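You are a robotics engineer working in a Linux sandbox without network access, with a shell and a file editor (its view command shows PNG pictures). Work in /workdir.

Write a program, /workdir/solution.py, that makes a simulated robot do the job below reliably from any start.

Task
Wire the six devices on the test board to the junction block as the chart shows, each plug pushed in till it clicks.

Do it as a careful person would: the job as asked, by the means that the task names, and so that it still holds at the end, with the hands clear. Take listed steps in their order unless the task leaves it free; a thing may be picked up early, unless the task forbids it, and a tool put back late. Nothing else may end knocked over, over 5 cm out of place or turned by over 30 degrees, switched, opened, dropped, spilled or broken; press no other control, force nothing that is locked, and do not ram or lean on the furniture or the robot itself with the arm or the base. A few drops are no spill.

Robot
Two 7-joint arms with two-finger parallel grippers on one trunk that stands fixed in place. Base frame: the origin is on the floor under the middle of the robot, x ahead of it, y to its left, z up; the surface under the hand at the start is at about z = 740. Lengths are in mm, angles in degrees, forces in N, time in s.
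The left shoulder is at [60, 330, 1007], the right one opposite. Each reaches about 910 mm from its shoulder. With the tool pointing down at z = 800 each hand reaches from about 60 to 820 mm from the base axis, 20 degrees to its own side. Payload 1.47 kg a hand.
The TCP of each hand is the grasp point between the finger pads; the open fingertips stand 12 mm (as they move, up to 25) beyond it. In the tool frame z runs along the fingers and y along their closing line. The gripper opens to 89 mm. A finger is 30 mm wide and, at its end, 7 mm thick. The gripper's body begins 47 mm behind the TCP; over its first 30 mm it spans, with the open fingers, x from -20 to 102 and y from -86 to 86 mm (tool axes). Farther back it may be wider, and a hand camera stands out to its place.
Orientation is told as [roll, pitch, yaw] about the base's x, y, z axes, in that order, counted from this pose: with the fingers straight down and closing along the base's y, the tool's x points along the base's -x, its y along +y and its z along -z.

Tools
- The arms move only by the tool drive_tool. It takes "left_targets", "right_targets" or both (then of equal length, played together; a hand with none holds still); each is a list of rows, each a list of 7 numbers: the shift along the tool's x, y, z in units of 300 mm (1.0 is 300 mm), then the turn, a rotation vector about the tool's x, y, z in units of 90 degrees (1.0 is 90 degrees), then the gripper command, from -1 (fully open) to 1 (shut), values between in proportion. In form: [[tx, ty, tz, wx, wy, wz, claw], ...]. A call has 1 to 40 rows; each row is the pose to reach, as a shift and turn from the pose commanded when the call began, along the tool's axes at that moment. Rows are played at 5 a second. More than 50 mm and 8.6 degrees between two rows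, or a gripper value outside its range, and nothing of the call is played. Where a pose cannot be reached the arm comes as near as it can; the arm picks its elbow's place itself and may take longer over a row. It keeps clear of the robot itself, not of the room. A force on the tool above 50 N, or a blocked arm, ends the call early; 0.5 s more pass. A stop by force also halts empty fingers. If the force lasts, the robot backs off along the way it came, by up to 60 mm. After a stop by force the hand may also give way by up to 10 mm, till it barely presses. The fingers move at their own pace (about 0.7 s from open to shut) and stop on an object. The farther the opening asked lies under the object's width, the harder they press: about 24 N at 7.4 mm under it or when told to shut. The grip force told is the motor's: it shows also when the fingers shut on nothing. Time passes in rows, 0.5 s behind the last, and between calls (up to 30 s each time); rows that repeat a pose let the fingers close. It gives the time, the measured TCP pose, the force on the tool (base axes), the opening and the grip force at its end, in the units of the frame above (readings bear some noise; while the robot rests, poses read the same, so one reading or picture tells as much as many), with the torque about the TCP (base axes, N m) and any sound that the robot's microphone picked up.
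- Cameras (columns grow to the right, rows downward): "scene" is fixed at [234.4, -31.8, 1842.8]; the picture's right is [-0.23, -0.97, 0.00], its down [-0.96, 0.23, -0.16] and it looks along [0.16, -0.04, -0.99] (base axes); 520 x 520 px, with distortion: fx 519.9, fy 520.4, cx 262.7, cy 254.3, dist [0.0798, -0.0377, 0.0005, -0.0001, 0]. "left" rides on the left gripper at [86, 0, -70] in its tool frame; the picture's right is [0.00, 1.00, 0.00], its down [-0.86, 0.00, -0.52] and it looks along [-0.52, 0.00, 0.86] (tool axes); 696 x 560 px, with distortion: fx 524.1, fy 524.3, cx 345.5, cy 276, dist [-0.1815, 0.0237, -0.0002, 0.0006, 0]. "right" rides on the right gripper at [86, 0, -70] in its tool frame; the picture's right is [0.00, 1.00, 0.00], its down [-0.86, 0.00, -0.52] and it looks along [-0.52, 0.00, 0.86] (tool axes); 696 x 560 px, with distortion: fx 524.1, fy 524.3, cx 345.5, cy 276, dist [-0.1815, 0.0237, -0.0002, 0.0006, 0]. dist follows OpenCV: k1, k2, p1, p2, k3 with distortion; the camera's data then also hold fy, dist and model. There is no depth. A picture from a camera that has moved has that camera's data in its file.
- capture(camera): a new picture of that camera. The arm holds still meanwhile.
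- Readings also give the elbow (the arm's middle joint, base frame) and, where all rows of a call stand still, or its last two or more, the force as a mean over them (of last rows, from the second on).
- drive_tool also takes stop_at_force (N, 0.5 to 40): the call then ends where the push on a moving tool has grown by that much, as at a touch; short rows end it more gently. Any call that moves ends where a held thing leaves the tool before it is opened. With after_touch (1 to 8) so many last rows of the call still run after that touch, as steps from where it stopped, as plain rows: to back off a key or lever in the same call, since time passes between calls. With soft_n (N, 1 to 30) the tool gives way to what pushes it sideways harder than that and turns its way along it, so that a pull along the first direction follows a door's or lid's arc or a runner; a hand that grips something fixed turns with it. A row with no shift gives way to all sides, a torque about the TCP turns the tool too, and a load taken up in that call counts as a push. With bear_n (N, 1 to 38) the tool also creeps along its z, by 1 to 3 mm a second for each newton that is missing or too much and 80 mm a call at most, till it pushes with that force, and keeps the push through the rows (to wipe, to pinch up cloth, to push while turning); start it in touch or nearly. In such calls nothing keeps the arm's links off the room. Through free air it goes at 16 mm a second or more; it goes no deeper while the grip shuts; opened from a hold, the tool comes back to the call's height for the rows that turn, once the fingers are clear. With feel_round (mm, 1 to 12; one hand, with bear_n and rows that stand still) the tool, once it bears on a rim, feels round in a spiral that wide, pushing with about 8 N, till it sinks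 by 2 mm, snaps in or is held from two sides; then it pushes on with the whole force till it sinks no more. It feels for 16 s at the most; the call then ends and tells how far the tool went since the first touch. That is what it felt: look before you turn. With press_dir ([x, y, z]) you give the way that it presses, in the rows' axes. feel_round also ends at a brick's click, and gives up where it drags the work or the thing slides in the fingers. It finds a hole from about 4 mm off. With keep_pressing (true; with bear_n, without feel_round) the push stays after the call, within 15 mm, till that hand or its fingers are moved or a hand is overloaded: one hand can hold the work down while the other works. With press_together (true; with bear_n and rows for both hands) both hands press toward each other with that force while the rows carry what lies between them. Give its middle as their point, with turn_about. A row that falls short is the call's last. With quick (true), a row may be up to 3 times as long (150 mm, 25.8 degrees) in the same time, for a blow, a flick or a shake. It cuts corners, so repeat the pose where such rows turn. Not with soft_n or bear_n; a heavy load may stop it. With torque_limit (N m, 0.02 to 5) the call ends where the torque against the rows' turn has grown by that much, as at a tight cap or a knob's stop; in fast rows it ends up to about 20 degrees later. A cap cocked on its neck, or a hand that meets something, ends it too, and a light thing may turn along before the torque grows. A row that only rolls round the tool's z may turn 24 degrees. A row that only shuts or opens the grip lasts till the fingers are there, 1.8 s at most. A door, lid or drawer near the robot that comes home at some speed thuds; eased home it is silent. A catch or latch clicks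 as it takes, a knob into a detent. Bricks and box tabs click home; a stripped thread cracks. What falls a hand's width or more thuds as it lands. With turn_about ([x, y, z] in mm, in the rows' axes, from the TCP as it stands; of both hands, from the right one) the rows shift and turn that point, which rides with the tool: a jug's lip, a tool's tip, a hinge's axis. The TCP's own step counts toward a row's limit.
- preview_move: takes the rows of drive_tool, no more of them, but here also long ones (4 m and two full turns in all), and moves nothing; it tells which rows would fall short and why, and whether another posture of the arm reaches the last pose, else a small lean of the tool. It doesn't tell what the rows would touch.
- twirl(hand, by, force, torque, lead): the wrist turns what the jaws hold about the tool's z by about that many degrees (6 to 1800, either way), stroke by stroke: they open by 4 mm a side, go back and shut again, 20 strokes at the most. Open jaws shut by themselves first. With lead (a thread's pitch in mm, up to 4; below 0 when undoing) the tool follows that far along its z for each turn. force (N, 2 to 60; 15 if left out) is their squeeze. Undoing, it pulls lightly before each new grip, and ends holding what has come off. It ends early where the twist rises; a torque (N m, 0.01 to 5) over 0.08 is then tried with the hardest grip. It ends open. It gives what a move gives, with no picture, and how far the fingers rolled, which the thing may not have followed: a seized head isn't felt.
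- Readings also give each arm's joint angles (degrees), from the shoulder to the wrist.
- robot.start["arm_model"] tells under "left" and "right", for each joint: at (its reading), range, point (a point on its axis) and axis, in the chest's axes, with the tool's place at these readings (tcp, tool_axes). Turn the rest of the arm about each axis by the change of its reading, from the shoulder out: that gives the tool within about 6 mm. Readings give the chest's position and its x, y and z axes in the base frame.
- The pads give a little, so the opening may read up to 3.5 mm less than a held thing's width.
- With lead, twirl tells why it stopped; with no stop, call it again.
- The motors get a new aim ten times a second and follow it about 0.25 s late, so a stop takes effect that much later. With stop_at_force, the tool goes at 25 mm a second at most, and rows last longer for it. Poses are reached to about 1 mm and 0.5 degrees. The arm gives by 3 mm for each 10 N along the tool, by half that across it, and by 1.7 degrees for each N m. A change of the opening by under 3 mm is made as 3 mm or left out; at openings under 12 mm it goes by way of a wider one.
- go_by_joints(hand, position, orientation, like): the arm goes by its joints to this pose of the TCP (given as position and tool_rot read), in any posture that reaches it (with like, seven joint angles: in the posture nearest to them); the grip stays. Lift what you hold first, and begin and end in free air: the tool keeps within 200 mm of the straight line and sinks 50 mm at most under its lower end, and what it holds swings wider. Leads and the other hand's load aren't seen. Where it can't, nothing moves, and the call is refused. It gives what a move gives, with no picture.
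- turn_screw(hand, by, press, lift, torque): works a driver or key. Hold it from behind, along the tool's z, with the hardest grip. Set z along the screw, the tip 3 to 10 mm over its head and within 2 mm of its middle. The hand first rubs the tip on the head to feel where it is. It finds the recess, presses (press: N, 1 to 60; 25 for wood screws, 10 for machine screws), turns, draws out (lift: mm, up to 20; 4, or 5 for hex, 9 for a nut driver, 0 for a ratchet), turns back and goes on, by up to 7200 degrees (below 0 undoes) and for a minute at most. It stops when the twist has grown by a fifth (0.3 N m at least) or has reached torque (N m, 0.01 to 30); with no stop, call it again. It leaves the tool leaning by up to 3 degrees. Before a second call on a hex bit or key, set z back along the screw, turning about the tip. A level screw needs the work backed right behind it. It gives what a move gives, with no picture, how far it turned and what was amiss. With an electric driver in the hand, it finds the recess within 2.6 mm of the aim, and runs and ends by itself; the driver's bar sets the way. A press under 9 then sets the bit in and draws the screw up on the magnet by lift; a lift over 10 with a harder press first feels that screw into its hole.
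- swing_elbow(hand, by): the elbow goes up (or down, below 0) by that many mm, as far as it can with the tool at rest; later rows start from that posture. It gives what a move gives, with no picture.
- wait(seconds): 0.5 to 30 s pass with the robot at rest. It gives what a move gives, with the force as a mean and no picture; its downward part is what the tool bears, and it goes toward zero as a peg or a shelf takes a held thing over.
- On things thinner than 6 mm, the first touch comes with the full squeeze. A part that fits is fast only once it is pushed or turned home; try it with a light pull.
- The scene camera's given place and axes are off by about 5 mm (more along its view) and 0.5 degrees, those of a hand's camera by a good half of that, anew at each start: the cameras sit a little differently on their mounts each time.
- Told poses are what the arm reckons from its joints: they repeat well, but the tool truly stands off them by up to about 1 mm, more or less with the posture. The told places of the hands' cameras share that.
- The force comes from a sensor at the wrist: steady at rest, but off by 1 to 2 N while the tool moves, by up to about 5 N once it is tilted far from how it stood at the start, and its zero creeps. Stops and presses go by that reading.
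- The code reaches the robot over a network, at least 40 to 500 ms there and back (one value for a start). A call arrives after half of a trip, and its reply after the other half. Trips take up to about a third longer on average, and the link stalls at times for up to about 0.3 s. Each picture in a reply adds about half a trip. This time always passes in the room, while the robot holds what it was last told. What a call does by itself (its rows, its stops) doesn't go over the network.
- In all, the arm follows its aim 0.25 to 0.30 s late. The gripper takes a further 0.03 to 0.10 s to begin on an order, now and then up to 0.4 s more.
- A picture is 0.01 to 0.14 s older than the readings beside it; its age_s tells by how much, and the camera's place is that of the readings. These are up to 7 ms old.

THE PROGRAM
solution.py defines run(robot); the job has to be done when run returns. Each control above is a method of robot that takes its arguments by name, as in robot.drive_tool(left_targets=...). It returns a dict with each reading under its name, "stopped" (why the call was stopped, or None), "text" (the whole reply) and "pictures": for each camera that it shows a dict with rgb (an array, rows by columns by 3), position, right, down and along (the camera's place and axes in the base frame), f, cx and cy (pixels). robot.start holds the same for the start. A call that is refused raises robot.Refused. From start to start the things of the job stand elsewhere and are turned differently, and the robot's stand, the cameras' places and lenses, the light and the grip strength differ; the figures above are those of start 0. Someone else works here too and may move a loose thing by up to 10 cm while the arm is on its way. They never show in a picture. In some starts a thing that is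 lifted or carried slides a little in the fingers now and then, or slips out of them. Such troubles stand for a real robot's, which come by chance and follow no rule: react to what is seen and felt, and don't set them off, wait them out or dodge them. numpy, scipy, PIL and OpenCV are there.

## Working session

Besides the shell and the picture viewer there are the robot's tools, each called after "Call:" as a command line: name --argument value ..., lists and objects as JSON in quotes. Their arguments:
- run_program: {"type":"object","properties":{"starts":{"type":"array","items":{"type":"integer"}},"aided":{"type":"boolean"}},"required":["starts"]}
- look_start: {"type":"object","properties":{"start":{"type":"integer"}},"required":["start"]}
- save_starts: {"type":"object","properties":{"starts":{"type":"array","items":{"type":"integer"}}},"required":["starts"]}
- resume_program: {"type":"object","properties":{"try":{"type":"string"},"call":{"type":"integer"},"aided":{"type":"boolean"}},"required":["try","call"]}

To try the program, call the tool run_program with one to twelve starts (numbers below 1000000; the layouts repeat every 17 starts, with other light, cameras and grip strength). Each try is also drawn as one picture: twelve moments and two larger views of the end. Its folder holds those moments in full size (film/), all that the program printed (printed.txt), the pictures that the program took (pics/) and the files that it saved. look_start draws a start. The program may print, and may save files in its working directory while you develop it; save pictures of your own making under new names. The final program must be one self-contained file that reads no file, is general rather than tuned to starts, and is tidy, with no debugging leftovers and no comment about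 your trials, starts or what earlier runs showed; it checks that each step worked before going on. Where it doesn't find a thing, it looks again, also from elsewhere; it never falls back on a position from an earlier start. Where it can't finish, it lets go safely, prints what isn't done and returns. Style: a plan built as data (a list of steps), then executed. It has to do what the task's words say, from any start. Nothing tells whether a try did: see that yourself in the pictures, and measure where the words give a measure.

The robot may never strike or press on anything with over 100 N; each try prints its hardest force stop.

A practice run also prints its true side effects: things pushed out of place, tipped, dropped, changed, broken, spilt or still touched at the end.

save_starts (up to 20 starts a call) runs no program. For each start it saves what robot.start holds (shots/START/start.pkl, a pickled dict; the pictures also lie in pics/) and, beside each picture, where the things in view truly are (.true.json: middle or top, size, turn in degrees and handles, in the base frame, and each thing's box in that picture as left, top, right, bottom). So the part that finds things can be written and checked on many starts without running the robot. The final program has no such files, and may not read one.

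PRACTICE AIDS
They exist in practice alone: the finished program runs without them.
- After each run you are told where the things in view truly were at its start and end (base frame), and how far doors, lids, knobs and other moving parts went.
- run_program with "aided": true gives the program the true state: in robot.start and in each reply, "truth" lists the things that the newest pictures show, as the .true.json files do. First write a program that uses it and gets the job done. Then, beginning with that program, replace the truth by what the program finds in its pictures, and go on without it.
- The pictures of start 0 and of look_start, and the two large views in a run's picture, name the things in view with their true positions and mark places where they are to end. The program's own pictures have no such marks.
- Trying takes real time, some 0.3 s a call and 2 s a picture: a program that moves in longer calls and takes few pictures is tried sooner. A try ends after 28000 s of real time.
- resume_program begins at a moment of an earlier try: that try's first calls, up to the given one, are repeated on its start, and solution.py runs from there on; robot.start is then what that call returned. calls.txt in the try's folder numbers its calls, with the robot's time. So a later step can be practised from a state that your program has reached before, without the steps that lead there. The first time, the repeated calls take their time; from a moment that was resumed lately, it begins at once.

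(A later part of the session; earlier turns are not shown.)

View /workdir/tmp/a.png

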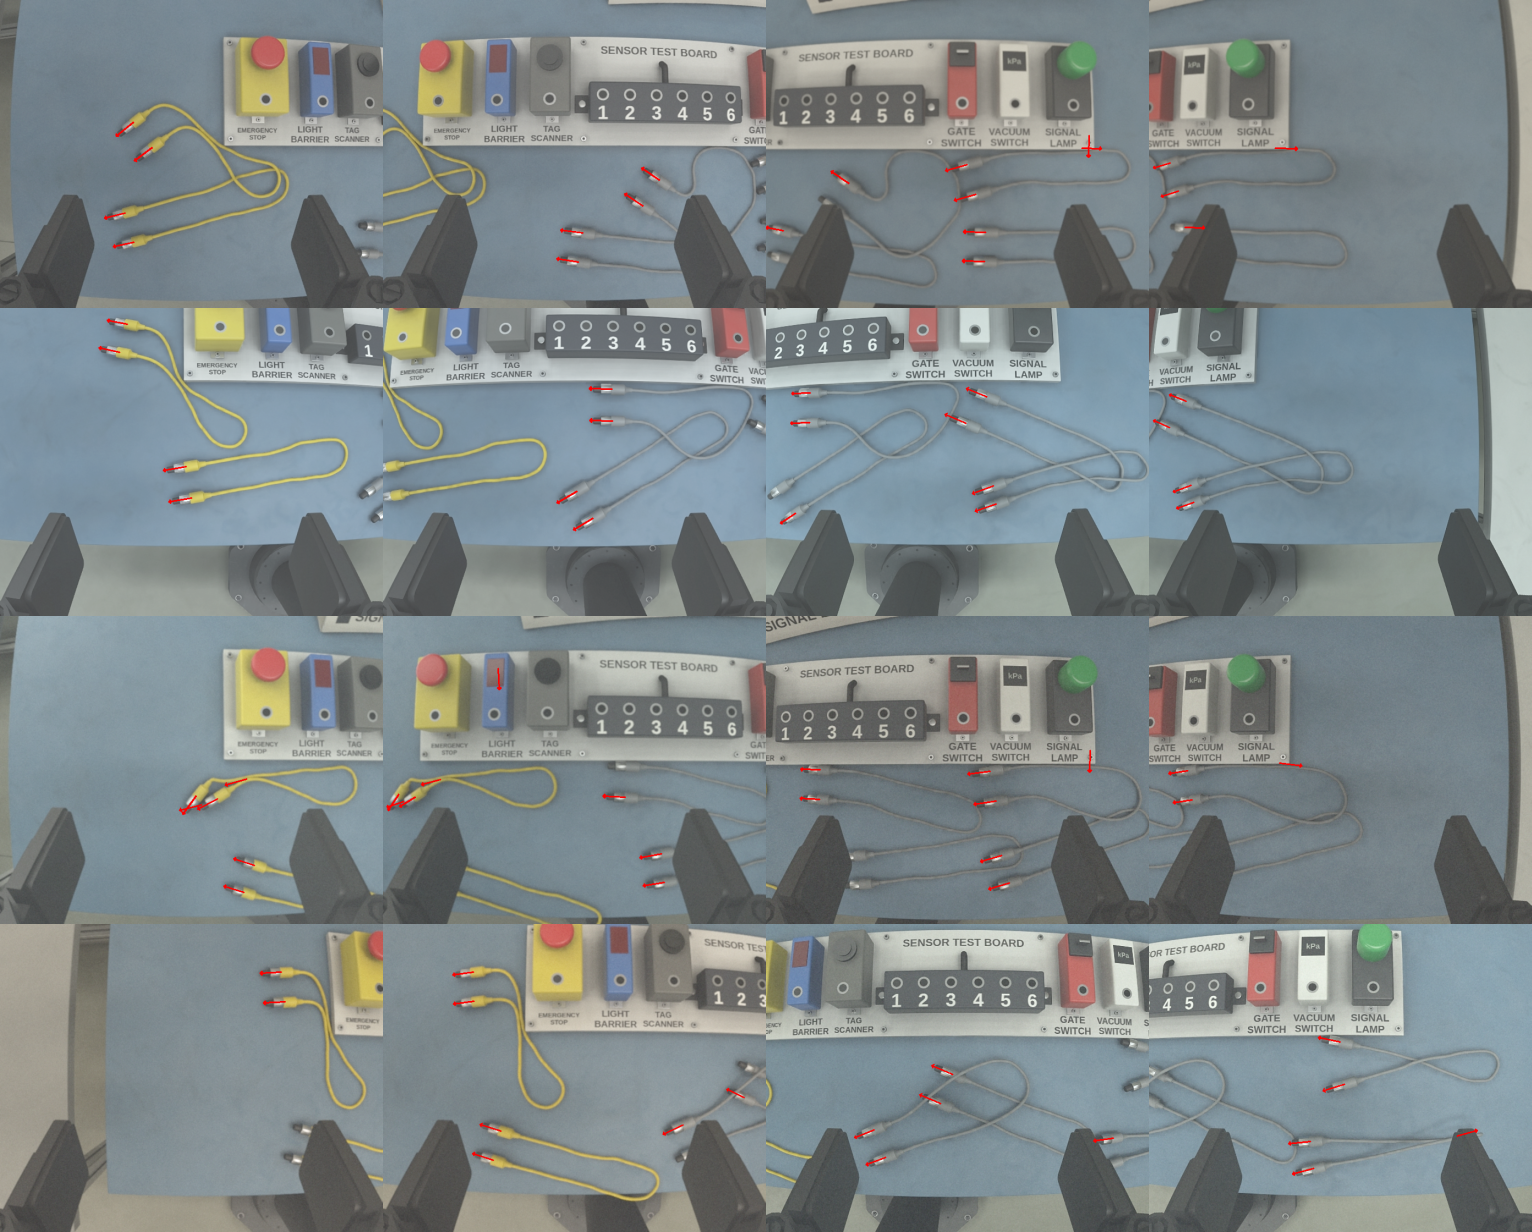

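```bash
cd /workdir && ls && cat mk.sh && cat src/10_base.py
```

```text
__pycache__
cal0.py
dev.py
e1.py
lib0.py
mk.sh
mont.py
off.py
pics
runs
shots
sol.py
solution.py
src
start0
t1.py
t2.py
t3.py
t4.py
t5.py
tmp
#!/bin/bash
# mk.sh [experiment.py] : dev build ; mk.sh final : plain build
cd /workdir
if [ "$1" = final ]; then cat src/*.py > solution.py; else cat src/*.py $1 dev.py > solution.py; fi
cat src/*.py > sol.py; python3 -m py_compile solution.py
"""Wire the six devices on the test board to the junction block, as the chart shows.

The hand cameras find the board, calibrate themselves on its sockets and read the chart.
Each lead is then lifted clear of the others by one plug, its other plug is laid on a free
spot (so it is certain which plug belongs to it), and both are pushed in till they click.
Lengths are in mm, angles in degrees, forces in N.
"""
from dataclasses import dataclass

import cv2
import numpy as np
from scipy import ndimage
from scipy.optimize import least_squares, linear_sum_assignment, minimize
from scipy.spatial.transform import Rotation

UP = np.array([0.0, 0.0, 1.0])
TABLE_Z = 740.0

# The board, from the middle of its block: ahead, to the left, and above the table.
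SOCKETS = {
    "emergency stop": (-8.0, 290.0, 53.2),
    "light barrier": (-8.0, 215.0, 49.8),
    "tag scanner": (-8.0, 150.0, 54.0),
    "gate switch": (-8.0, -150.0, 46.0),
    "vacuum switch": (-8.0, -215.0, 44.3),
    "signal lamp": (-8.0, -290.0, 44.0),
    **{f"port {n}": (0.0, 119.0 - 34.0 * n, 40.0) for n in range(1, 7)},
}
PORTS = [name for name in SOCKETS if name.startswith("port")]
HOLE_RADIUS = 4.9
PLATE_FRONT, PLATE_BACK, PLATE_END = -62.0, 88.0, 335.0

# The gripper.
FULL_OPENING = 89.0
FINGER_REACH = 25.0
FINGER_HALF_WIDTH = 15.0
FINGER_THICKNESS = 7.0
CAMERA_PLACE = np.array([86.0, 0.0, -70.0])
CAMERA_LEAN = 31.0
WRIST_LENGTH = 247.0


class Trouble(Exception):
    """A step did not work; its message tells what was seen or felt."""


# ---------------------------------------------------------------- geometry

def unit(vector):
    return np.asarray(vector, float) / np.linalg.norm(vector)


def level(azimuth):
    """The level unit vector toward an azimuth."""
    return np.array([np.cos(np.radians(azimuth)), np.sin(np.radians(azimuth)), 0.0])


def azimuth_of(vector):
    return np.degrees(np.arctan2(vector[1], vector[0]))


def wrap(angle):
    return (angle + 180.0) % 360.0 - 180.0


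def tool_axes(azimuth, tilt):
    """The tool's axes with its camera toward the azimuth and its fingers raised that way by the tilt."""
    sine, cosine = np.sin(np.radians(tilt)), np.cos(np.radians(tilt))
    x, z = cosine * level(azimuth) + sine * UP, sine * level(azimuth) - cosine * UP
    return np.column_stack([x, np.cross(z, x), z])


FINGERS_DOWN = tool_axes(180.0, 0.0)


@dataclass
class Pose:
    """A pose of the TCP. The azimuth is not wrapped, as it also tells which way the wrist is wound."""
    place: np.ndarray
    azimuth: float
    tilt: float

    @property
    def axes(self):
        return tool_axes(self.azimuth, self.tilt)

    def shifted(self, shift):
        return Pose(self.place + shift, self.azimuth, self.tilt)

    def at_height(self, z):
        return self.shifted((z - self.place[2]) * UP)

    def toward(self, other, share):
        return Pose(self.place + share * (other.place - self.place),
                    self.azimuth + share * (other.azimuth - self.azimuth),
                    self.tilt + share * (other.tilt - self.tilt))


def looking_at(target, distance, azimuth=0.0, tilt=CAMERA_LEAN):
    """The pose that has the target on the hand camera's axis."""
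    sight = tool_axes(azimuth, tilt - CAMERA_LEAN)[:, 2]
    return Pose(target - distance * sight - tool_axes(azimuth, tilt) @ CAMERA_PLACE, azimuth, tilt)


@dataclass
class Board:
    """Where the middle of the block stands on the table, and how the board is turned."""
    origin: np.ndarray
    yaw: float

    @property
    def axes(self):
        return np.column_stack([level(self.yaw), level(self.yaw + 90.0), UP])

    def to_base(self, points):
        return self.origin + np.asarray(points, float) @ self.axes.T

    def from_base(self, points):
        return (points - self.origin) @ self.axes

    def spans(self, points, margin=0.0):
        """Which points lie over the board's plate, or within a margin of it."""
        ahead, left, _ = np.moveaxis(self.from_base(points), -1, 0)
        return (ahead > PLATE_FRONT - margin) & (ahead < PLATE_BACK + margin) & (np.abs(left) < PLATE_END + margin)

    def socket(self, name):
        return self.to_base(SOCKETS[name])


# ---------------------------------------------------------------- pictures

class View:
    """A picture with its camera; the mount error (shift, then turn) corrects the camera's told place."""

    def __init__(self, picture, mount_error=np.zeros(6), opening=FULL_OPENING):
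        self.rgb, self.opening = picture["rgb"], opening
        told = np.column_stack([picture["right"], picture["down"], picture["along"]])
        self.place = picture["position"] + told @ mount_error[:3]
        self.axes = told @ Rotation.from_rotvec(mount_error[3:], degrees=True).as_matrix()
        self.focus = np.array([picture["f"], picture["fy"]])
        self.centre = np.array([picture["cx"], picture["cy"]])
        self.lens = np.asarray(picture["dist"], float)

    def pixels(self, points):
        local = (points - self.place) @ self.axes
        depth = np.maximum(local[..., 2], 1e-3)
        x, y = local[..., 0] / depth, local[..., 1] / depth
        k1, k2, p1, p2, k3 = self.lens
        r2 = np.minimum(x * x + y * y, 1.5)
        radial = 1 + r2 * (k1 + r2 * (k2 + r2 * k3))
        bent = np.stack([x * radial + 2 * p1 * x * y + p2 * (r2 + 2 * x * x),
                         y * radial + 2 * p2 * x * y + p1 * (r2 + 2 * y * y)], axis=-1)
        return bent * self.focus + self.centre

    def sees(self, points, margin=2):
        pixels = self.pixels(points)
        return np.all((pixels >= margin) & (pixels < np.array(self.rgb.shape[1::-1]) - margin), axis=-1)

    def shows(self, points):
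        """Which points are in the picture and not behind the fingers."""
        right, down, along = np.moveaxis((points - self.place) @ self.axes, -1, 0)
        sine, cosine = np.sin(np.radians(CAMERA_LEAN)), np.cos(np.radians(CAMERA_LEAN))
        inward, outward = cosine * down + sine * along, cosine * along - sine * down
        to_tips = (FINGER_REACH + 5.0 - CAMERA_PLACE[2]) / np.maximum(outward, 1e-6)
        to_far_side = (CAMERA_PLACE[0] + FINGER_HALF_WIDTH + 5.0) / np.maximum(inward, 1e-6)
        hidden = ((to_tips * inward > CAMERA_PLACE[0] - FINGER_HALF_WIDTH - 3.0)
                  & (np.abs(right) * np.minimum(to_tips, to_far_side) > self.opening / 2 - 5.0))
        return self.sees(points) & ~hidden

    def sample(self, points, image=None):
        """The picture's values at a two-dimensional array of points."""
        pixels = np.clip(self.pixels(points), -10, 2000).astype(np.float32)
        image = self.rgb.astype(np.float32) if image is None else image
        return cv2.remap(image, pixels[..., 0], pixels[..., 1], cv2.INTER_LINEAR,
                         borderMode=cv2.BORDER_REPLICATE)


def grid(centre, half_x, half_y, step, x_axis=level(0.0), y_axis=level(90.0)):
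    """A rectangular array of points round a centre."""
    xs, ys = (np.arange(-round(half / step), round(half / step) + 1) * step for half in (half_x, half_y))
    return centre + xs[:, None, None] * x_axis + ys[None, :, None] * y_axis


def ring_response(grey, step):
    """For each pixel, how well a dark hole of a socket's size in a lighter ring is centred on it."""
    slope_x, slope_y = np.gradient(ndimage.gaussian_filter(np.log(grey + 10.0), 0.4 / step), step)
    offsets = grid(np.zeros(3), HOLE_RADIUS + 1.5, HOLE_RADIUS + 1.5, step)[..., :2].astype(np.float32)
    radius = np.linalg.norm(offsets, axis=-1) + 1e-6
    weight = np.exp(-0.5 * ((radius - HOLE_RADIUS) / max(0.3, 0.5 * step)) ** 2)
    weight /= weight.sum()
    softening = np.hypot(np.hypot(slope_x, slope_y), 0.08)
    return sum(cv2.filter2D(slope / softening, -1, weight * offsets[..., i] / radius)
               for i, slope in enumerate((slope_x, slope_y)))


def find_ring(view, expected, search):
    """The middle of the socket near an expected point, at that height; None if it does not show."""
    step, border = 0.25, 28
    if not view.sees(expected, 30):
        return None
    points = grid(expected, search + border * step, search + border * step, step)
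    response = ring_response(view.sample(points).mean(axis=-1), step)
    inner = response[border:-border, border:-border]
    i, j = np.add(np.unravel_index(inner.argmax(), inner.shape), border)
    if response[i, j] < 0.62:
        return None
    top = np.maximum(response[i - 4:i + 5, j - 4:j + 5] - 0.9 * response[i, j], 0.0)
    return np.average(points[i - 4:i + 5, j - 4:j + 5].reshape(-1, 3), axis=0, weights=top.ravel())


def find_board(views):
    """Find the block's row of six ports in views from above."""
    points = grid(np.array([570.0, 0.0, TABLE_Z + SOCKETS["port 1"][2]]), 200, 500, 1.0)
    response = np.max([ring_response(view.sample(points).mean(axis=-1), 1.0) * view.sees(points, 10)
                       for view in views], axis=0)
    response = ndimage.maximum_filter(response, 3)
    best_score, best = 0.55, None
    for yaw in np.arange(-40.0, 40.1, 1.0):
        offsets = Board(np.zeros(3), yaw).to_base([SOCKETS[port] for port in PORTS])
        scores = [np.roll(response, -np.round(offset[:2]).astype(int), axis=(0, 1)) for offset in offsets]
        score = (np.mean(scores, axis=0) + np.min(scores, axis=0)) / 2
        spot = np.unravel_index(score.argmax(), score.shape)
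        if score[spot] > best_score:
            best_score, best = score[spot], Board(np.append(points[spot][:2], TABLE_Z), yaw)
    return best


def fit_mount(pictures, board):
    """A camera's mount error and the board's place, such that all pictures agree on the sockets."""
    def unpack(values):
        return values[:6], Board(values[6:9], values[9])

    def misses(values):
        mount_error, trial = unpack(values)
        views = [View(picture, mount_error) for picture in pictures]
        pixels = [views[i].pixels(trial.socket(name)) - seen for i, name, seen in sightings]
        return np.concatenate(pixels + [mount_error / [10, 10, 10, 1, 1, 1]])

    values = np.concatenate([np.zeros(6), board.origin, [board.yaw]])
    for search in (11.0, 4.0):
        mount_error, board = unpack(values)
        sightings = []
        for i, picture in enumerate(pictures):
            view = View(picture, mount_error)
            rings = {name: find_ring(view, board.socket(name), search) for name in SOCKETS}
            sightings += [(i, name, view.pixels(ring)) for name, ring in rings.items() if ring is not None]
        if len({i for i, _, _ in sightings}) < 3:
            raise Trouble("the sockets show in too few pictures")
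        fit = least_squares(misses, values, loss="soft_l1", f_scale=0.5)
        values = fit.x
    if np.median(np.abs(fit.fun)) > 1.0:
        raise Trouble("the pictures disagree on the sockets")
    return unpack(values)
```

```bash
cd /workdir && cat src/20_plugs.py src/30_chart.py src/40_hand.py
```

```text
# ---------------------------------------------------------------- plugs on the table

PLUG_RADIUS = 7.5
PLUG_HALF_LENGTH = 25.0
NOSE_LENGTH = 9.0
# A plug from its boot to its nose: distance from its middle, and radius there.
PLUG_OUTLINE = np.array([(-26.0, 3.2), (-18.0, 4.5), (-15.5, 7.5), (16.0, 7.5), (16.1, 4.5), (25.0, 4.5)])
PLUG_Z = TABLE_Z + PLUG_RADIUS


@dataclass
class Plug:
    """A plug lying on the table; its nose points toward the azimuth."""
    middle: np.ndarray
    azimuth: float
    colour: str
    score: float

    def lies_as(self, other, distance=8.0, angle=15.0):
        return (np.linalg.norm(self.middle - other.middle) < distance
                and abs(wrap(self.azimuth - other.azimuth)) < angle)


class TableView:
    """What a view shows of the blue table: how far each pixel is covered, and how dark it is."""

    def __init__(self, view):
        self.view = view
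        self.rgb = cv2.GaussianBlur(view.rgb.astype(np.float32), (0, 0), 0.9)
        light = self.rgb.mean(axis=-1) + 1.0
        blue = (self.rgb[..., 2] - self.rgb[..., 0]) / (3.0 * light)
        counts, edges = np.histogram(blue, np.arange(-0.05, 0.25, 0.004))
        counts = ndimage.gaussian_filter1d(counts / blue.size, 1.5)
        peaks = np.flatnonzero((counts == ndimage.maximum_filter1d(counts, 11)) & (counts > 0.012))
        mat_blue = edges[peaks[-1]] + 0.002 if len(peaks) else 1.0
        self.cover = np.clip((mat_blue - 0.012 - blue) / 0.055, 0.0, 1.0).astype(np.float32)
        mat = (self.cover < 0.3).astype(np.float32)
        mat_light = cv2.blur(light * mat, (121, 121)) / (cv2.blur(mat, (121, 121)) + 1e-3)
        self.dark = np.clip((1.0 - light / (mat_light + 1.0)) / 0.35, -1.0, 1.0).astype(np.float32)

    def covered(self, points):
        return self.view.sample(points, self.cover)

    def beyond_outline(self, along, across, middle, azimuth):
        """How far points of the plug's plane lie outside its outline as the camera sees it."""
        sight = middle - self.view.place
        lean_along, lean_across = (sight @ level(azimuth + turn) / sight[2] for turn in (0.0, 90.0))
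        across = np.abs(across) / np.hypot(1.0, lean_across)
        beyond = np.inf
        for share in (-0.9, -0.5, 0.0, 0.5, 0.9):
            place = along - share * lean_along * np.interp(along, *PLUG_OUTLINE.T)
            side = across - np.interp(place, *PLUG_OUTLINE.T) * np.sqrt(1.0 - share ** 2)
            shoulder = np.minimum(place - 16.0, across - 4.5)
            beyond = np.minimum(beyond, np.max([side, place - PLUG_HALF_LENGTH,
                                                np.where(place > 16.0, shoulder, side)], axis=0))
        return beyond

    def fit_plug(self, middle, azimuth):
        """The plug that best explains the picture near a guess; None if it is no plug."""
        along, across = grid(np.zeros(3), 30, 14, 0.7).transpose(2, 0, 1)[:2]
        beyond = self.beyond_outline(along, across, middle, azimuth)
        edge = -np.tanh(beyond / 0.8) * (np.abs(beyond) < 3.0) * (along > -24.0)

        def laid(values):
            return grid(middle + [values[0], values[1], 0.0], 30, 14, 0.7,
                        level(azimuth + 3.0 * values[2]), level(azimuth + 3.0 * values[2] + 90.0))

        best = minimize(lambda values: -np.sum(edge * self.covered(laid(values))), np.zeros(3),
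                        method="Nelder-Mead", options={"initial_simplex": 1.5 * np.eye(4, 3), "xatol": 0.1,
                                                       "fatol": 1.0, "maxfev": 120}).x
        points = laid(best)
        if not self.view.shows(points[beyond < 1.0]).all():
            return None
        cover, dark = self.covered(points), self.view.sample(points, self.dark)
        inside, round_it = beyond < -1.5, (beyond > 1.5) & (beyond < 4.0) & (along > -24.0)
        nose, body = inside & (along > 19.0), inside & (along > -14.0) & (along < 0.0)
        score = cover[inside].mean() - cover[round_it].mean()
        if (score < 0.45 or cover[body].mean() < 0.6 or cover[nose].mean() < 0.4
                or dark[nose].mean() < max(0.3, dark[body].mean() + 0.2)):
            return None
        red, green, blue = np.median(self.view.sample(points, self.rgb)[body], axis=0)
        colour = "yellow" if blue < 0.35 * (red + green) else "grey"
        return Plug(middle + [best[0], best[1], 0.0], wrap(azimuth + 3.0 * best[2]), colour, score)

    def plugs(self, board, centre, half_x, half_y):
        """The plugs in a rectangle of the table, off the board."""
        step = 1.5
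        points = grid(np.append(centre[:2], PLUG_Z), half_x + 30, half_y + 30, step)
        cover, dark = self.covered(points), self.view.sample(points, self.dark)
        offsets, azimuths, scores = grid(np.zeros(3), 33, 33, step), np.arange(-180.0, 180.0, 10.0), []
        for azimuth in azimuths:
            along, across = offsets @ level(azimuth), np.abs(offsets @ level(azimuth + 90.0))
            beyond = np.maximum(across - np.interp(along, *PLUG_OUTLINE.T), along - PLUG_HALF_LENGTH)
            inside, round_it = (beyond < -1.0) & (along > -24.0), (beyond > 2.0) & (beyond < 5.0) & (along > -24.0)
            nose, body = inside & (along > 17.0), inside & (along < 0.0)
            shape, shade = inside / inside.sum() - round_it / round_it.sum(), nose / nose.sum() - body / body.sum()
            scores.append(cv2.filter2D(cover, -1, shape) + 0.2 * cv2.filter2D(dark * cover, -1, shade))
        score = np.max(scores, axis=0) * (self.view.shows(points) & ~board.spans(points, 5.0))
        turn = np.argmax(scores, axis=0)
        found = []
        for i, j in np.argwhere((score == ndimage.maximum_filter(score, 7)) & (score > 0.5)):
            plug = self.fit_plug(points[i, j], azimuths[turn[i, j]])
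            if plug is not None and not board.spans(plug.middle, 5.0):
                found.append(plug)
        return distinct(found)


def distinct(plugs):
    """Of sightings of one plug, keep the best."""
    kept = []
    for plug in sorted(plugs, key=lambda plug: -plug.score):
        if not any(plug.lies_as(other, 12.0, 181.0) for other in kept):
            kept.append(plug)
    return kept


# ---------------------------------------------------------------- the chart

CHART_WIDTH, CHART_HEIGHT, CHART_LEAN = 420.0, 297.0, 30.0


def find_chart(view, board):
    """The middle of the chart's foot on the table, and the way that its back faces; None if not seen."""
    step = 2.0
    points = grid(board.to_base([PLATE_BACK + 140.0, 0.0, 2.0]), 130, 560, step)
    cover = (TableView(view).covered(points) - 0.5) * view.shows(points)
    offsets = grid(np.zeros(3), 130, 250, step)
    best_score, best = 0.9, None
    for facing in np.arange(-30.0, 30.1, 1.0):
        behind, aside = offsets @ level(facing), np.abs(offsets @ level(facing + 90.0)) - CHART_WIDTH / 2
        paper = (behind > 0.0) & (behind < 10.0) & (aside < 0.0)
        before = (behind < 0.0) & (behind > -10.0) & (aside < 0.0)
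        ends = (behind > 2.0) & (behind < 10.0) & (np.abs(aside) < 20.0)
        kernel = paper / paper.sum() - before / before.sum() - 0.5 * np.sign(aside) * ends / ends.sum()
        score = cv2.filter2D(cover, -1, kernel, borderType=cv2.BORDER_CONSTANT)
        spot = np.unravel_index(score.argmax(), score.shape)
        if score[spot] > best_score:
            best_score, best = score[spot], (points[spot], facing)
    return best


def chart_points(foot, facing):
    """The chart's face as an upright array of points, one for each mm."""
    rise = tool_axes(facing, 180.0 - CHART_LEAN)[:, 2]
    return grid(foot + rise * CHART_HEIGHT / 2, CHART_HEIGHT / 2, CHART_WIDTH / 2, 1.0, -rise, level(facing - 90.0))


# ---------------------------------------------------------------- the arms

class ArmModel:
    """An arm's kinematics, to choose postures that keep clear of the joints' ends."""

    def __init__(self, model, chest):
        self.rest = np.radians(model["at"])
        self.limits = np.radians(model["range"])
        self.points = np.array(model["point"]) + chest
        self.axes = np.array([unit(axis) for axis in model["axis"]])
        self.tcp = np.array(model["tcp"]) + chest
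        self.tool = Rotation.from_matrix(np.transpose(model["tool_axes"])).as_matrix()
        self.shoulder = self.points[0]

    def forward(self, joints):
        """The TCP, the tool's axes and the Jacobian (rows in m and radians)."""
        turns = Rotation.from_rotvec(self.axes * (joints - self.rest)[:, None]).as_matrix()
        turn, shift, points, axes = np.eye(3), np.zeros(3), [], []
        for point, axis, own_turn in zip(self.points, self.axes, turns):
            points.append(turn @ point + shift)
            axes.append(turn @ axis)
            shift = shift + turn @ (point - own_turn @ point)
            turn = turn @ own_turn
        tcp = turn @ self.tcp + shift
        return tcp, turn @ self.tool, np.hstack([np.cross(axes, tcp - points) / 1000, axes]).T

    def posture(self, pose):
        """Joint angles for a pose, with the elbow up and the wrist unwound."""
        joints = np.radians([0.0, 0.0, 0.0, 110.0, 0.0, 70.0, 0.0])
        first = Pose(self.forward(joints)[0], 0.0, 0.0)
        for share in np.minimum(np.linspace(0.0, 1.3, 40), 1.0):
            aim = first.toward(pose, share)
            tcp, axes, jacobian = self.forward(joints)
            miss = np.append((aim.place - tcp) / 1000, Rotation.from_matrix(aim.axes @ axes.T).as_rotvec())
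            inverse = jacobian.T @ np.linalg.inv(jacobian @ jacobian.T + 1e-4 * np.eye(6))
            elbow_up = -0.3 * joints[2] * np.eye(7)[2]
            joints = np.clip(joints + inverse @ (miss - jacobian @ elbow_up) + elbow_up, *self.limits.T)
        return np.degrees(joints)


class Hand:
    """One arm with its gripper and camera."""

    def __init__(self, robot, side):
        self.robot, self.side = robot, side
        self.arm = ArmModel(robot.start["arm_model"][side], np.array(robot.start["chest position"]))
        self.reply = robot.start
        self.mount_error = np.zeros(6)
        self.board = None
        self.opening = FULL_OPENING
        self.pose = Pose(self.place, 0.0, 0.0)
        self.resume_from_readings()

    def reading(self, name):
        return np.array(self.reply[f"{self.side}_{name}"])

    @property
    def place(self):
        return self.reading("position")

    @property
    def axes(self):
        return Rotation.from_euler("xyz", self.reading("tool_rot"), degrees=True).as_matrix() @ FINGERS_DOWN

    def resume_from_readings(self):
        """Take the measured pose as the commanded one, as the robot does after a stop."""
        axes = self.aimed_axes = self.axes
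        azimuth = self.pose.azimuth + wrap(azimuth_of(axes[:, 1]) + 90.0 - self.pose.azimuth)
        self.pose = Pose(self.place, azimuth, np.degrees(np.arctan2(axes[2, 0], -axes[2, 2])))

    def heading(self, point):
        return azimuth_of(point - self.arm.shoulder)

    def strain(self, pose):
        """How near a pose is to the ends of this arm's reach: 0 at ease, 1 at an end."""
        wrist = pose.place - WRIST_LENGTH * pose.axes[:, 2]
        stretch = np.linalg.norm(wrist - self.arm.shoulder)
        return max(abs(stretch - 480.0) / 210.0, abs(pose.azimuth - self.heading(wrist)) / 160.0)

    def play(self, poses, **options):
        """Play poses as rows; True if the hand arrived at the last one."""
        claw = 1.0 - 2.0 * self.opening / FULL_OPENING
        for first in range(0, len(poses), 40):
            part, back = poses[first:first + 40], self.aimed_axes.T
            rows = [[*(back @ (pose.place - self.pose.place) / 300.0),
                     *(Rotation.from_matrix(back @ pose.axes).as_rotvec(degrees=True) / 90.0), claw]
                    for pose in part]
            self.reply = self.robot.drive_tool(**{f"{self.side}_targets": np.array(rows).tolist()}, **options)
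            self.pose, self.aimed_axes = part[-1], part[-1].axes
            askew = np.degrees(Rotation.from_matrix(self.axes.T @ self.aimed_axes).magnitude())
            if (self.reply["stopped"] or "out of reach" in self.reply["text"] or "bear_n" in options
                    or np.linalg.norm(self.place - self.pose.place) > 5.0 or askew > 3.0):
                self.resume_from_readings()
                return False
        return True

    def path(self, waypoints, speed):
        """Rows through the waypoints at no more than this speed (mm/s), starting and ending gently."""
        corners = [self.pose, *waypoints]
        lengths = [max(np.linalg.norm(b.place - a.place) / (speed / 5.0),
                       np.hypot(b.azimuth - a.azimuth, b.tilt - a.tilt) / 7.5, 1e-3)
                   for a, b in zip(corners, corners[1:])]
        ends = np.cumsum([0.0, *lengths])
        count = int(np.ceil(ends[-1] + 2.0)) if ends[-1] > 0.5 else 1
        pace = np.minimum(np.minimum(np.arange(1, count + 1), np.arange(count, 0, -1)), 3.0)
        rows = []
        for along in np.cumsum(pace) / pace.sum() * ends[-1]:
            leg = min(np.searchsorted(ends, along) - 1, len(lengths) - 1)
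            rows.append(corners[leg].toward(corners[leg + 1], (along - ends[leg]) / lengths[leg]))
        return rows

    def move(self, *waypoints, speed=220.0, opening=None, **options):
        """Go through the waypoints; it is a Trouble not to arrive."""
        if opening is not None:
            self.opening = opening
        if not self.play(self.path(waypoints, speed), **options):
            raise Trouble(f"the {self.side} hand did not arrive ({self.reply['stopped'] or 'out of reach'})")

    def touch(self, goal, force):
        """Creep toward the goal; True if something is met on the way."""
        return not self.play(self.path([goal], 25.0), stop_at_force=force)

    def grip(self, opening):
        """Set the fingers and tell the opening that they came to."""
        self.opening = opening
        self.play([self.pose])
        return float(self.reading("width"))

    def swing_to(self, pose):
        """Go through free air by the joints, which also brings the arm into an easy posture."""
        orientation = Rotation.from_matrix(pose.axes @ FINGERS_DOWN.T).as_euler("xyz", degrees=True)
        self.reply = self.robot.go_by_joints(hand=self.side, position=pose.place.tolist(),
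                                             orientation=orientation.tolist(),
                                             like=self.arm.posture(pose).tolist())
        self.pose = pose
        self.resume_from_readings()

    def picture(self):
        return self.robot.capture(camera=self.side)["pictures"][self.side]

    def look(self):
        return View(self.picture(), self.mount_error, self.opening)
```

```bash
cd /workdir && cat dev.py e1.py off.py mont.py t4.py t5.py; ls runs runs/006_start1 runs/006_start1/*; nproc; free -g
```

```text
# ---- dev instrumentation
np.set_printoptions(suppress=True,precision=1,linewidth=200)
import pickle,sys
LOG=open('log.txt','w')
def log(*a): print(*a,file=LOG,flush=True)
class Spy:
    def __init__(s,r): s.r=r; s.start=r.start; s.Refused=r.Refused; s.n=0; s.truth=r.start.get('truth'); s.pics=[]; s.last=r.start
    def __getattr__(s,name):
        f=getattr(s.r,name)
        def g(**kw):
            s.n+=1
            fr=sys._getframe(1); who=[]
            while fr and len(who)<3:
                if fr.f_code.co_name not in('play','move','picture','look','<listcomp>','<genexpr>','<lambda>'): who.append(fr.f_code.co_name)
                fr=fr.f_back
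            who='<'.join(who[:2])
            try: r=f(**kw)
            except s.Refused as e: log(s.n,who,name,'REFUSED',e); raise
            if name=='capture':
                pic=r['pictures'][kw['camera']]
                cv2.imwrite(f'c{s.n}.png',pic['rgb'][...,::-1])
                pickle.dump(dict({k:v for k,v in pic.items() if k!='rgb'},truth=r.get('truth',s.truth),who=who,cam=kw['camera'],reading={k:v for k,v in s.last.items() if k not in('pictures','truth')}),open(f'c{s.n}.pkl','wb'))
                log(s.n,who,'capture',kw['camera']); return r
            if name=='preview_move': log(s.n,who,'preview',r['text']); return r
            s.last=r
            if 'truth' in r: s.truth=r['truth']
            extra=[l[:110] for l in r['text'].split('\n') if not l.startswith(('t:','left_','right_','chest','left joints','right joints'))]
            for h in('left','right'):
                if kw.get('hand')==h or h+'_targets' in kw:
                    log(s.n,who,h[0].upper(),f"t{r['t']:.0f}",np.array(r[h+'_position']),np.round(r[h+'_tool_rot']).astype(int),'F',np.array(r[h+'_ft_force']),'w',r[h+'_width'],'j',np.round(r[h+'_joint angles']).astype(int),extra or '')
            if name=='wait': log(s.n,who,'wait',r['left_ft_force'],r['right_ft_force'],extra or '')
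            return r
        return g
_run=run
def run(robot): _run(Spy(robot))


def run(robot):
    H={s:Hand(robot,s) for s in('left','right')}
    home={s:looking_at(np.array([450.,y,TABLE_Z]),390) for s,y in(('left',380),('right',-400))}
    for s in H: H[s].swing_to(home[s])
    views=[]
    for s,y in(('left',120),('right',-140)):
        h=H[s]; views.append(h.look()); h.move(looking_at(np.array([450.,y,TABLE_Z]),390)); views.append(h.look())
        if s=='left': h.move(home[s])
    board=find_board(views); print(board)
    for s,sg in(('right',-1),('left',1)):
        h=H[s]; pics=[]
        for v,dist,az,tilt in((60,230,-65,20),(110,210,0,65),(160,230,65,20),(220,220,0,31)):
            h.move(looking_at(board.to_base([0,sg*v,45]),dist,az*sg,tilt)); pics.append(h.picture())
        h.mount_error,h.board=fit_mount(pics,board); print(s,h.mount_error,h.board)
        if s=='left':
            h.move(Pose(board.to_base([-90,0,310]),0,75)); h.picture()
        h.move(home[s])
import pickle,cv2,numpy as np,glob
np.set_printoptions(suppress=True,precision=2,linewidth=200)
def load(run,n):
    p=pickle.load(open(f'/workdir/runs/{run}/c{n}.pkl','rb'))
    if 'pictures' in p: return list(p['pictures'].values())[0]
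    p['rgb']=cv2.imread(f'/workdir/runs/{run}/c{n}.png')[...,::-1].copy(); return p
def caps(run): return sorted(int(f.split('/c')[-1][:-4]) for f in glob.glob(f'/workdir/runs/{run}/c*.pkl'))
def gam(im,g=.7): return (255*(np.clip(im,0,255)/255.)**g).astype(np.uint8)
def save(im,f='/workdir/tmp/a.png'): cv2.imwrite(f,np.ascontiguousarray(im[...,::-1]) if im.ndim==3 else im)
import sys,cv2,numpy as np
# mont.py cols scale files...
n=int(sys.argv[1]); sc=float(sys.argv[2]); ims=[]
for f in sys.argv[3:]:
    im=cv2.imread(f); o=np.zeros((560,696,3),np.uint8); k=min(696/im.shape[1],560/im.shape[0]); im=cv2.resize(im,None,fx=k,fy=k,interpolation=cv2.INTER_AREA)[:560,:696]; o[:im.shape[0],:im.shape[1]]=im
    o=(255*(o/255.)**.75).astype(np.uint8)
    o=cv2.resize(o,None,fx=sc,fy=sc,interpolation=cv2.INTER_AREA); cv2.putText(o,f.split('/')[-1][:-4],(3,14),0,.5,(0,255,255),1); ims.append(o)
while len(ims)%n: ims.append(ims[0]*0)
cv2.imwrite('/workdir/tmp/a.png',np.vstack([np.hstack(ims[i:i+n]) for i in range(0,len(ims),n)]))
from sol import *
from off import *
import json,time
out=[]
for s,o in((1,(518,1)),(4,(618,51)),(6,(518,-1)),(14,(568,-150))):
    run=f'006_start{s}'; P=[load(run,n) for n in caps(run)]
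    T=[t for t in json.load(open(f'shots/{s}/pics/000_scene.true.json'))['things'] if 'plug' in t['name']]
    F=[]
    for cam in('left','right'):
        pics=[p for p in P if p['cam']==cam]
        me,b=fit_mount(pics[2:6],Board(np.array([*o,740.]),0))
        for p in pics[:2]:
            t=time.time(); v=View(p,me); tv=TableView(v); f=tv.plugs(v.place,230,280); F+=f
            im=gam(p['rgb'])
            for g in f:
                a,c=v.pixels(np.array([g.middle,g.middle+30*level(g.azimuth)])).astype(int); cv2.arrowedLine(im,tuple(a),tuple(c),(255,0,0),2)
            out.append(cv2.resize(im,None,fx=.55,fy=.55,interpolation=cv2.INTER_AREA))
    D=distinct(F); print(s,len(F),len(D),round(time.time()-t,1))
    for g in D:
        t=min(T,key=lambda t:np.linalg.norm(g.middle-t['centre'])); e=(g.middle-t['centre'])
        print('  ',g.colour,round(g.score,2),(np.array([e@level(g.azimuth),e@level(g.azimuth+90),(g.azimuth-t['yaw'])%180-90]).round(1) if np.linalg.norm(e)<10 else ('extra',g.middle.round())),end=';')
    print()
save(np.vstack([np.hstack([out[4*i+j] for j in(0,1,3,2)]) for i in range(4)]))
from sol import *
from off import *
import json,time
out=[]
for s,o in((1,(518,1)),(4,(618,51)),(6,(518,-1)),(14,(568,-150))):
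    run=f'006_start{s}'; P=[load(run,n) for n in caps(run)]
    pics=[p for p in P if p['cam']=='left']
    me,b=fit_mount(pics[2:6],Board(np.array([*o,740.]),0))
    v=View(pics[6],me); t=time.time(); c=find_chart(v,b); print(c,b.from_base(c[0]),time.time()-t)
    out.append(gam(v.sample(chart_points(*c))))
im=gam(pics[6]['rgb']); pts=grid(np.array([600,-150,740.]),300,400,4).reshape(-1,3); u=v.pixels(pts[v.sees(pts)&~v.shows(pts)]).astype(int); im[u[:,1],u[:,0]]=(255,0,0)
m=np.vstack([np.hstack(out[:2]),np.hstack(out[2:])])
save(np.hstack([m,cv2.resize(im,(696,m.shape[0]))]))
runs/006_start1/c11.pkl
runs/006_start1/c11.png
runs/006_start1/c13.pkl
runs/006_start1/c13.png
runs/006_start1/c15.pkl
runs/006_start1/c15.png
runs/006_start1/c17.pkl
runs/006_start1/c17.png
runs/006_start1/c20.pkl
runs/006_start1/c20.png
runs/006_start1/c22.pkl
runs/006_start1/c22.png
runs/006_start1/c24.pkl
runs/006_start1/c24.png
runs/006_start1/c26.pkl
runs/006_start1/c26.png
runs/006_start1/c28.pkl
runs/006_start1/c28.png
runs/006_start1/c3.pkl
runs/006_start1/c3.png
runs/006_start1/c5.pkl
runs/006_start1/c5.png
runs/006_start1/c7.pkl
runs/006_start1/c7.png
runs/006_start1/c9.pkl
runs/006_start1/c9.png
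runs/006_start1/calls.txt
runs/006_start1/film.png
runs/006_start1/log.txt
runs/006_start1/printed.txt
runs/006_start1/solution.py

runs:
002_start0
003_start0
004_start0
005_start0
005_start1
005_start2
005_start3
005_start4
005_start5
006_start1
006_start14
006_start4
006_start6

runs/006_start1:
c11.pkl
c11.png
c13.pkl
c13.png
c15.pkl
c15.png
c17.pkl
c17.png
c20.pkl
c20.png
c22.pkl
c22.png
c24.pkl
c24.png
c26.pkl
c26.png
c28.pkl
c28.png
c3.pkl
c3.png
c5.pkl
c5.png
c7.pkl
c7.png
c9.pkl
c9.png
calls.txt
film
film.png
log.txt
pics
printed.txt
solution.py

runs/006_start1/film:
00_0s.png
01_7s.png
02_7s.png
03_13s.png
04_21s.png
05_28s.png
06_28s.png
07_33s.png
08_41s.png
09_48s.png
10_48s.png
11_50s.png

runs/006_start1/pics:
000_left.json
000_left.png
000_right.json
000_right.png
000_scene.json
000_scene.png
004_left.json
004_left.png
006_left.json
006_left.png
008_right.json
008_right.png
011_right.json
011_right.png
013_right.json
013_right.png
016_right.json
016_right.png
018_right.json
018_right.png
021_right.json
021_right.png
025_left.json
025_left.png
027_left.json
027_left.png
030_left.json
030_left.png
032_left.json
032_left.png
035_left.json
035_left.png
2
               total        used        free      shared  buff/cache   available
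Mem:               3           0           3           0           0           3
Swap:              0           0           0
```

```bash
cd /workdir && python3 mont.py 2 0.8 runs/006_start1/c26.png runs/006_start4/c26.png runs/006_start6/c26.png runs/006_start14/c26.png; cat runs/006_start1/log.txt | cut -c1-200
```

```text
1 swing_to<run L t4 [ 411.8  379.8 1025.6] [  0  31 180] F [ 0.2  0.1 -0.2] w 88.7 j [ -8 -48  -2 158   6  40 -13] 
2 swing_to<run R t7 [ 412.8 -400.2 1025.1] [  0  31 180] F [ 0.4 -0.6  0.9] w 88.7 j [-11 -47  -3 157   7  40 -18] 
3 run<run capture left
4 run<run L t9 [ 412.3  120.1 1026.5] [  0  31 180] F [ 0.2  0.2 -0.2] w 88.7 j [ -4 -40  37 146  10  40  26] 
5 run<run capture left
6 run<run L t11 [ 412.6  380.4 1026.4] [  0  31 180] F [ 0.2 -0.1 -0.2] w 88.7 j [ -8 -48  -3 158   5  40 -13] 
7 run<run capture right
8 run<run R t14 [ 410.7 -139.8 1025.4] [   0   31 -180] F [ 0.8 -0.6  0.9] w 88.7 j [ -5 -43  37 149  14  40  20] 
9 run<run capture right
10 run<run R t17 [511.7 -70.9 915.5] [   0   20 -115] F [ 0.6 -0.4  0.6] w 88.7 j [  9   4  17 127  20  35 -53] 
11 run<run capture right
12 run<run R t21 [ 425.4 -109.4  851.5] [   0   65 -180] F [ 1.4 -0.9  1.1] w 88.7 j [-61 -46 128 161  52 -39  33] 
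13 run<run capture right
14 run<run R t25 [ 510.  -146.7  916.3] [  0  20 115] F [-0.5  0.1 -0.1] w 88.7 j [-76 -63  85 115  46  71  58] 
15 run<run capture right
16 run<run R t28 [ 476.9 -218.5  900.4] [   0   31 -180] F [ 0.6 -0.6  0.7] w 88.7 j [-48 -38  74 152  66  22 -28] 
17 run<run capture right
18 run<run R t30 [ 411.7 -400.2 1026.3] [   0   31 -180] F [ 0.3 -0.8  0.6] w 88.7 j [-48 -53  27 154  44  53 -46] 
19 run<run L t33 [515.1  73.  915.9] [  0  20 115] F [ 0.1  0.1 -0.1] w 88.7 j [ 28   4  -2 126  22  36 -55] 
20 run<run capture left
21 run<run L t38 [430.1 111.4 852.3] [   1   65 -179] F [ 0.1  0.  -0.1] w 88.7 j [-57 -50 122 162  44 -35  42] 
22 run<run capture left
23 run<run L t41 [516.1 149.  916.6] [   0   20 -115] F [ 0.1 -0.2 -0.1] w 88.7 j [-77 -57  88 115  41  67  61] 
24 run<run capture left
25 run<run L t44 [485.8 221.7 900.7] [   0   31 -180] F [ 0.3  0.1 -0.3] w 88.7 j [-43 -27  68 153  50  14 -18] 
26 run<run capture left
27 run<run L t48 [ 429.2    2.9 1050.6] [   1   75 -178] F [ 0.2  0.4 -0.3] w 88.7 j [-27 -68  78 149   8   4  62] 
28 run<run capture left
29 run<run L t50 [ 412.8  380.8 1025.1] [   0   31 -180] F [ 0.5  0.3 -0.1] w 88.7 j [  0 -49 -10 158  -4  39  -6] 
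```

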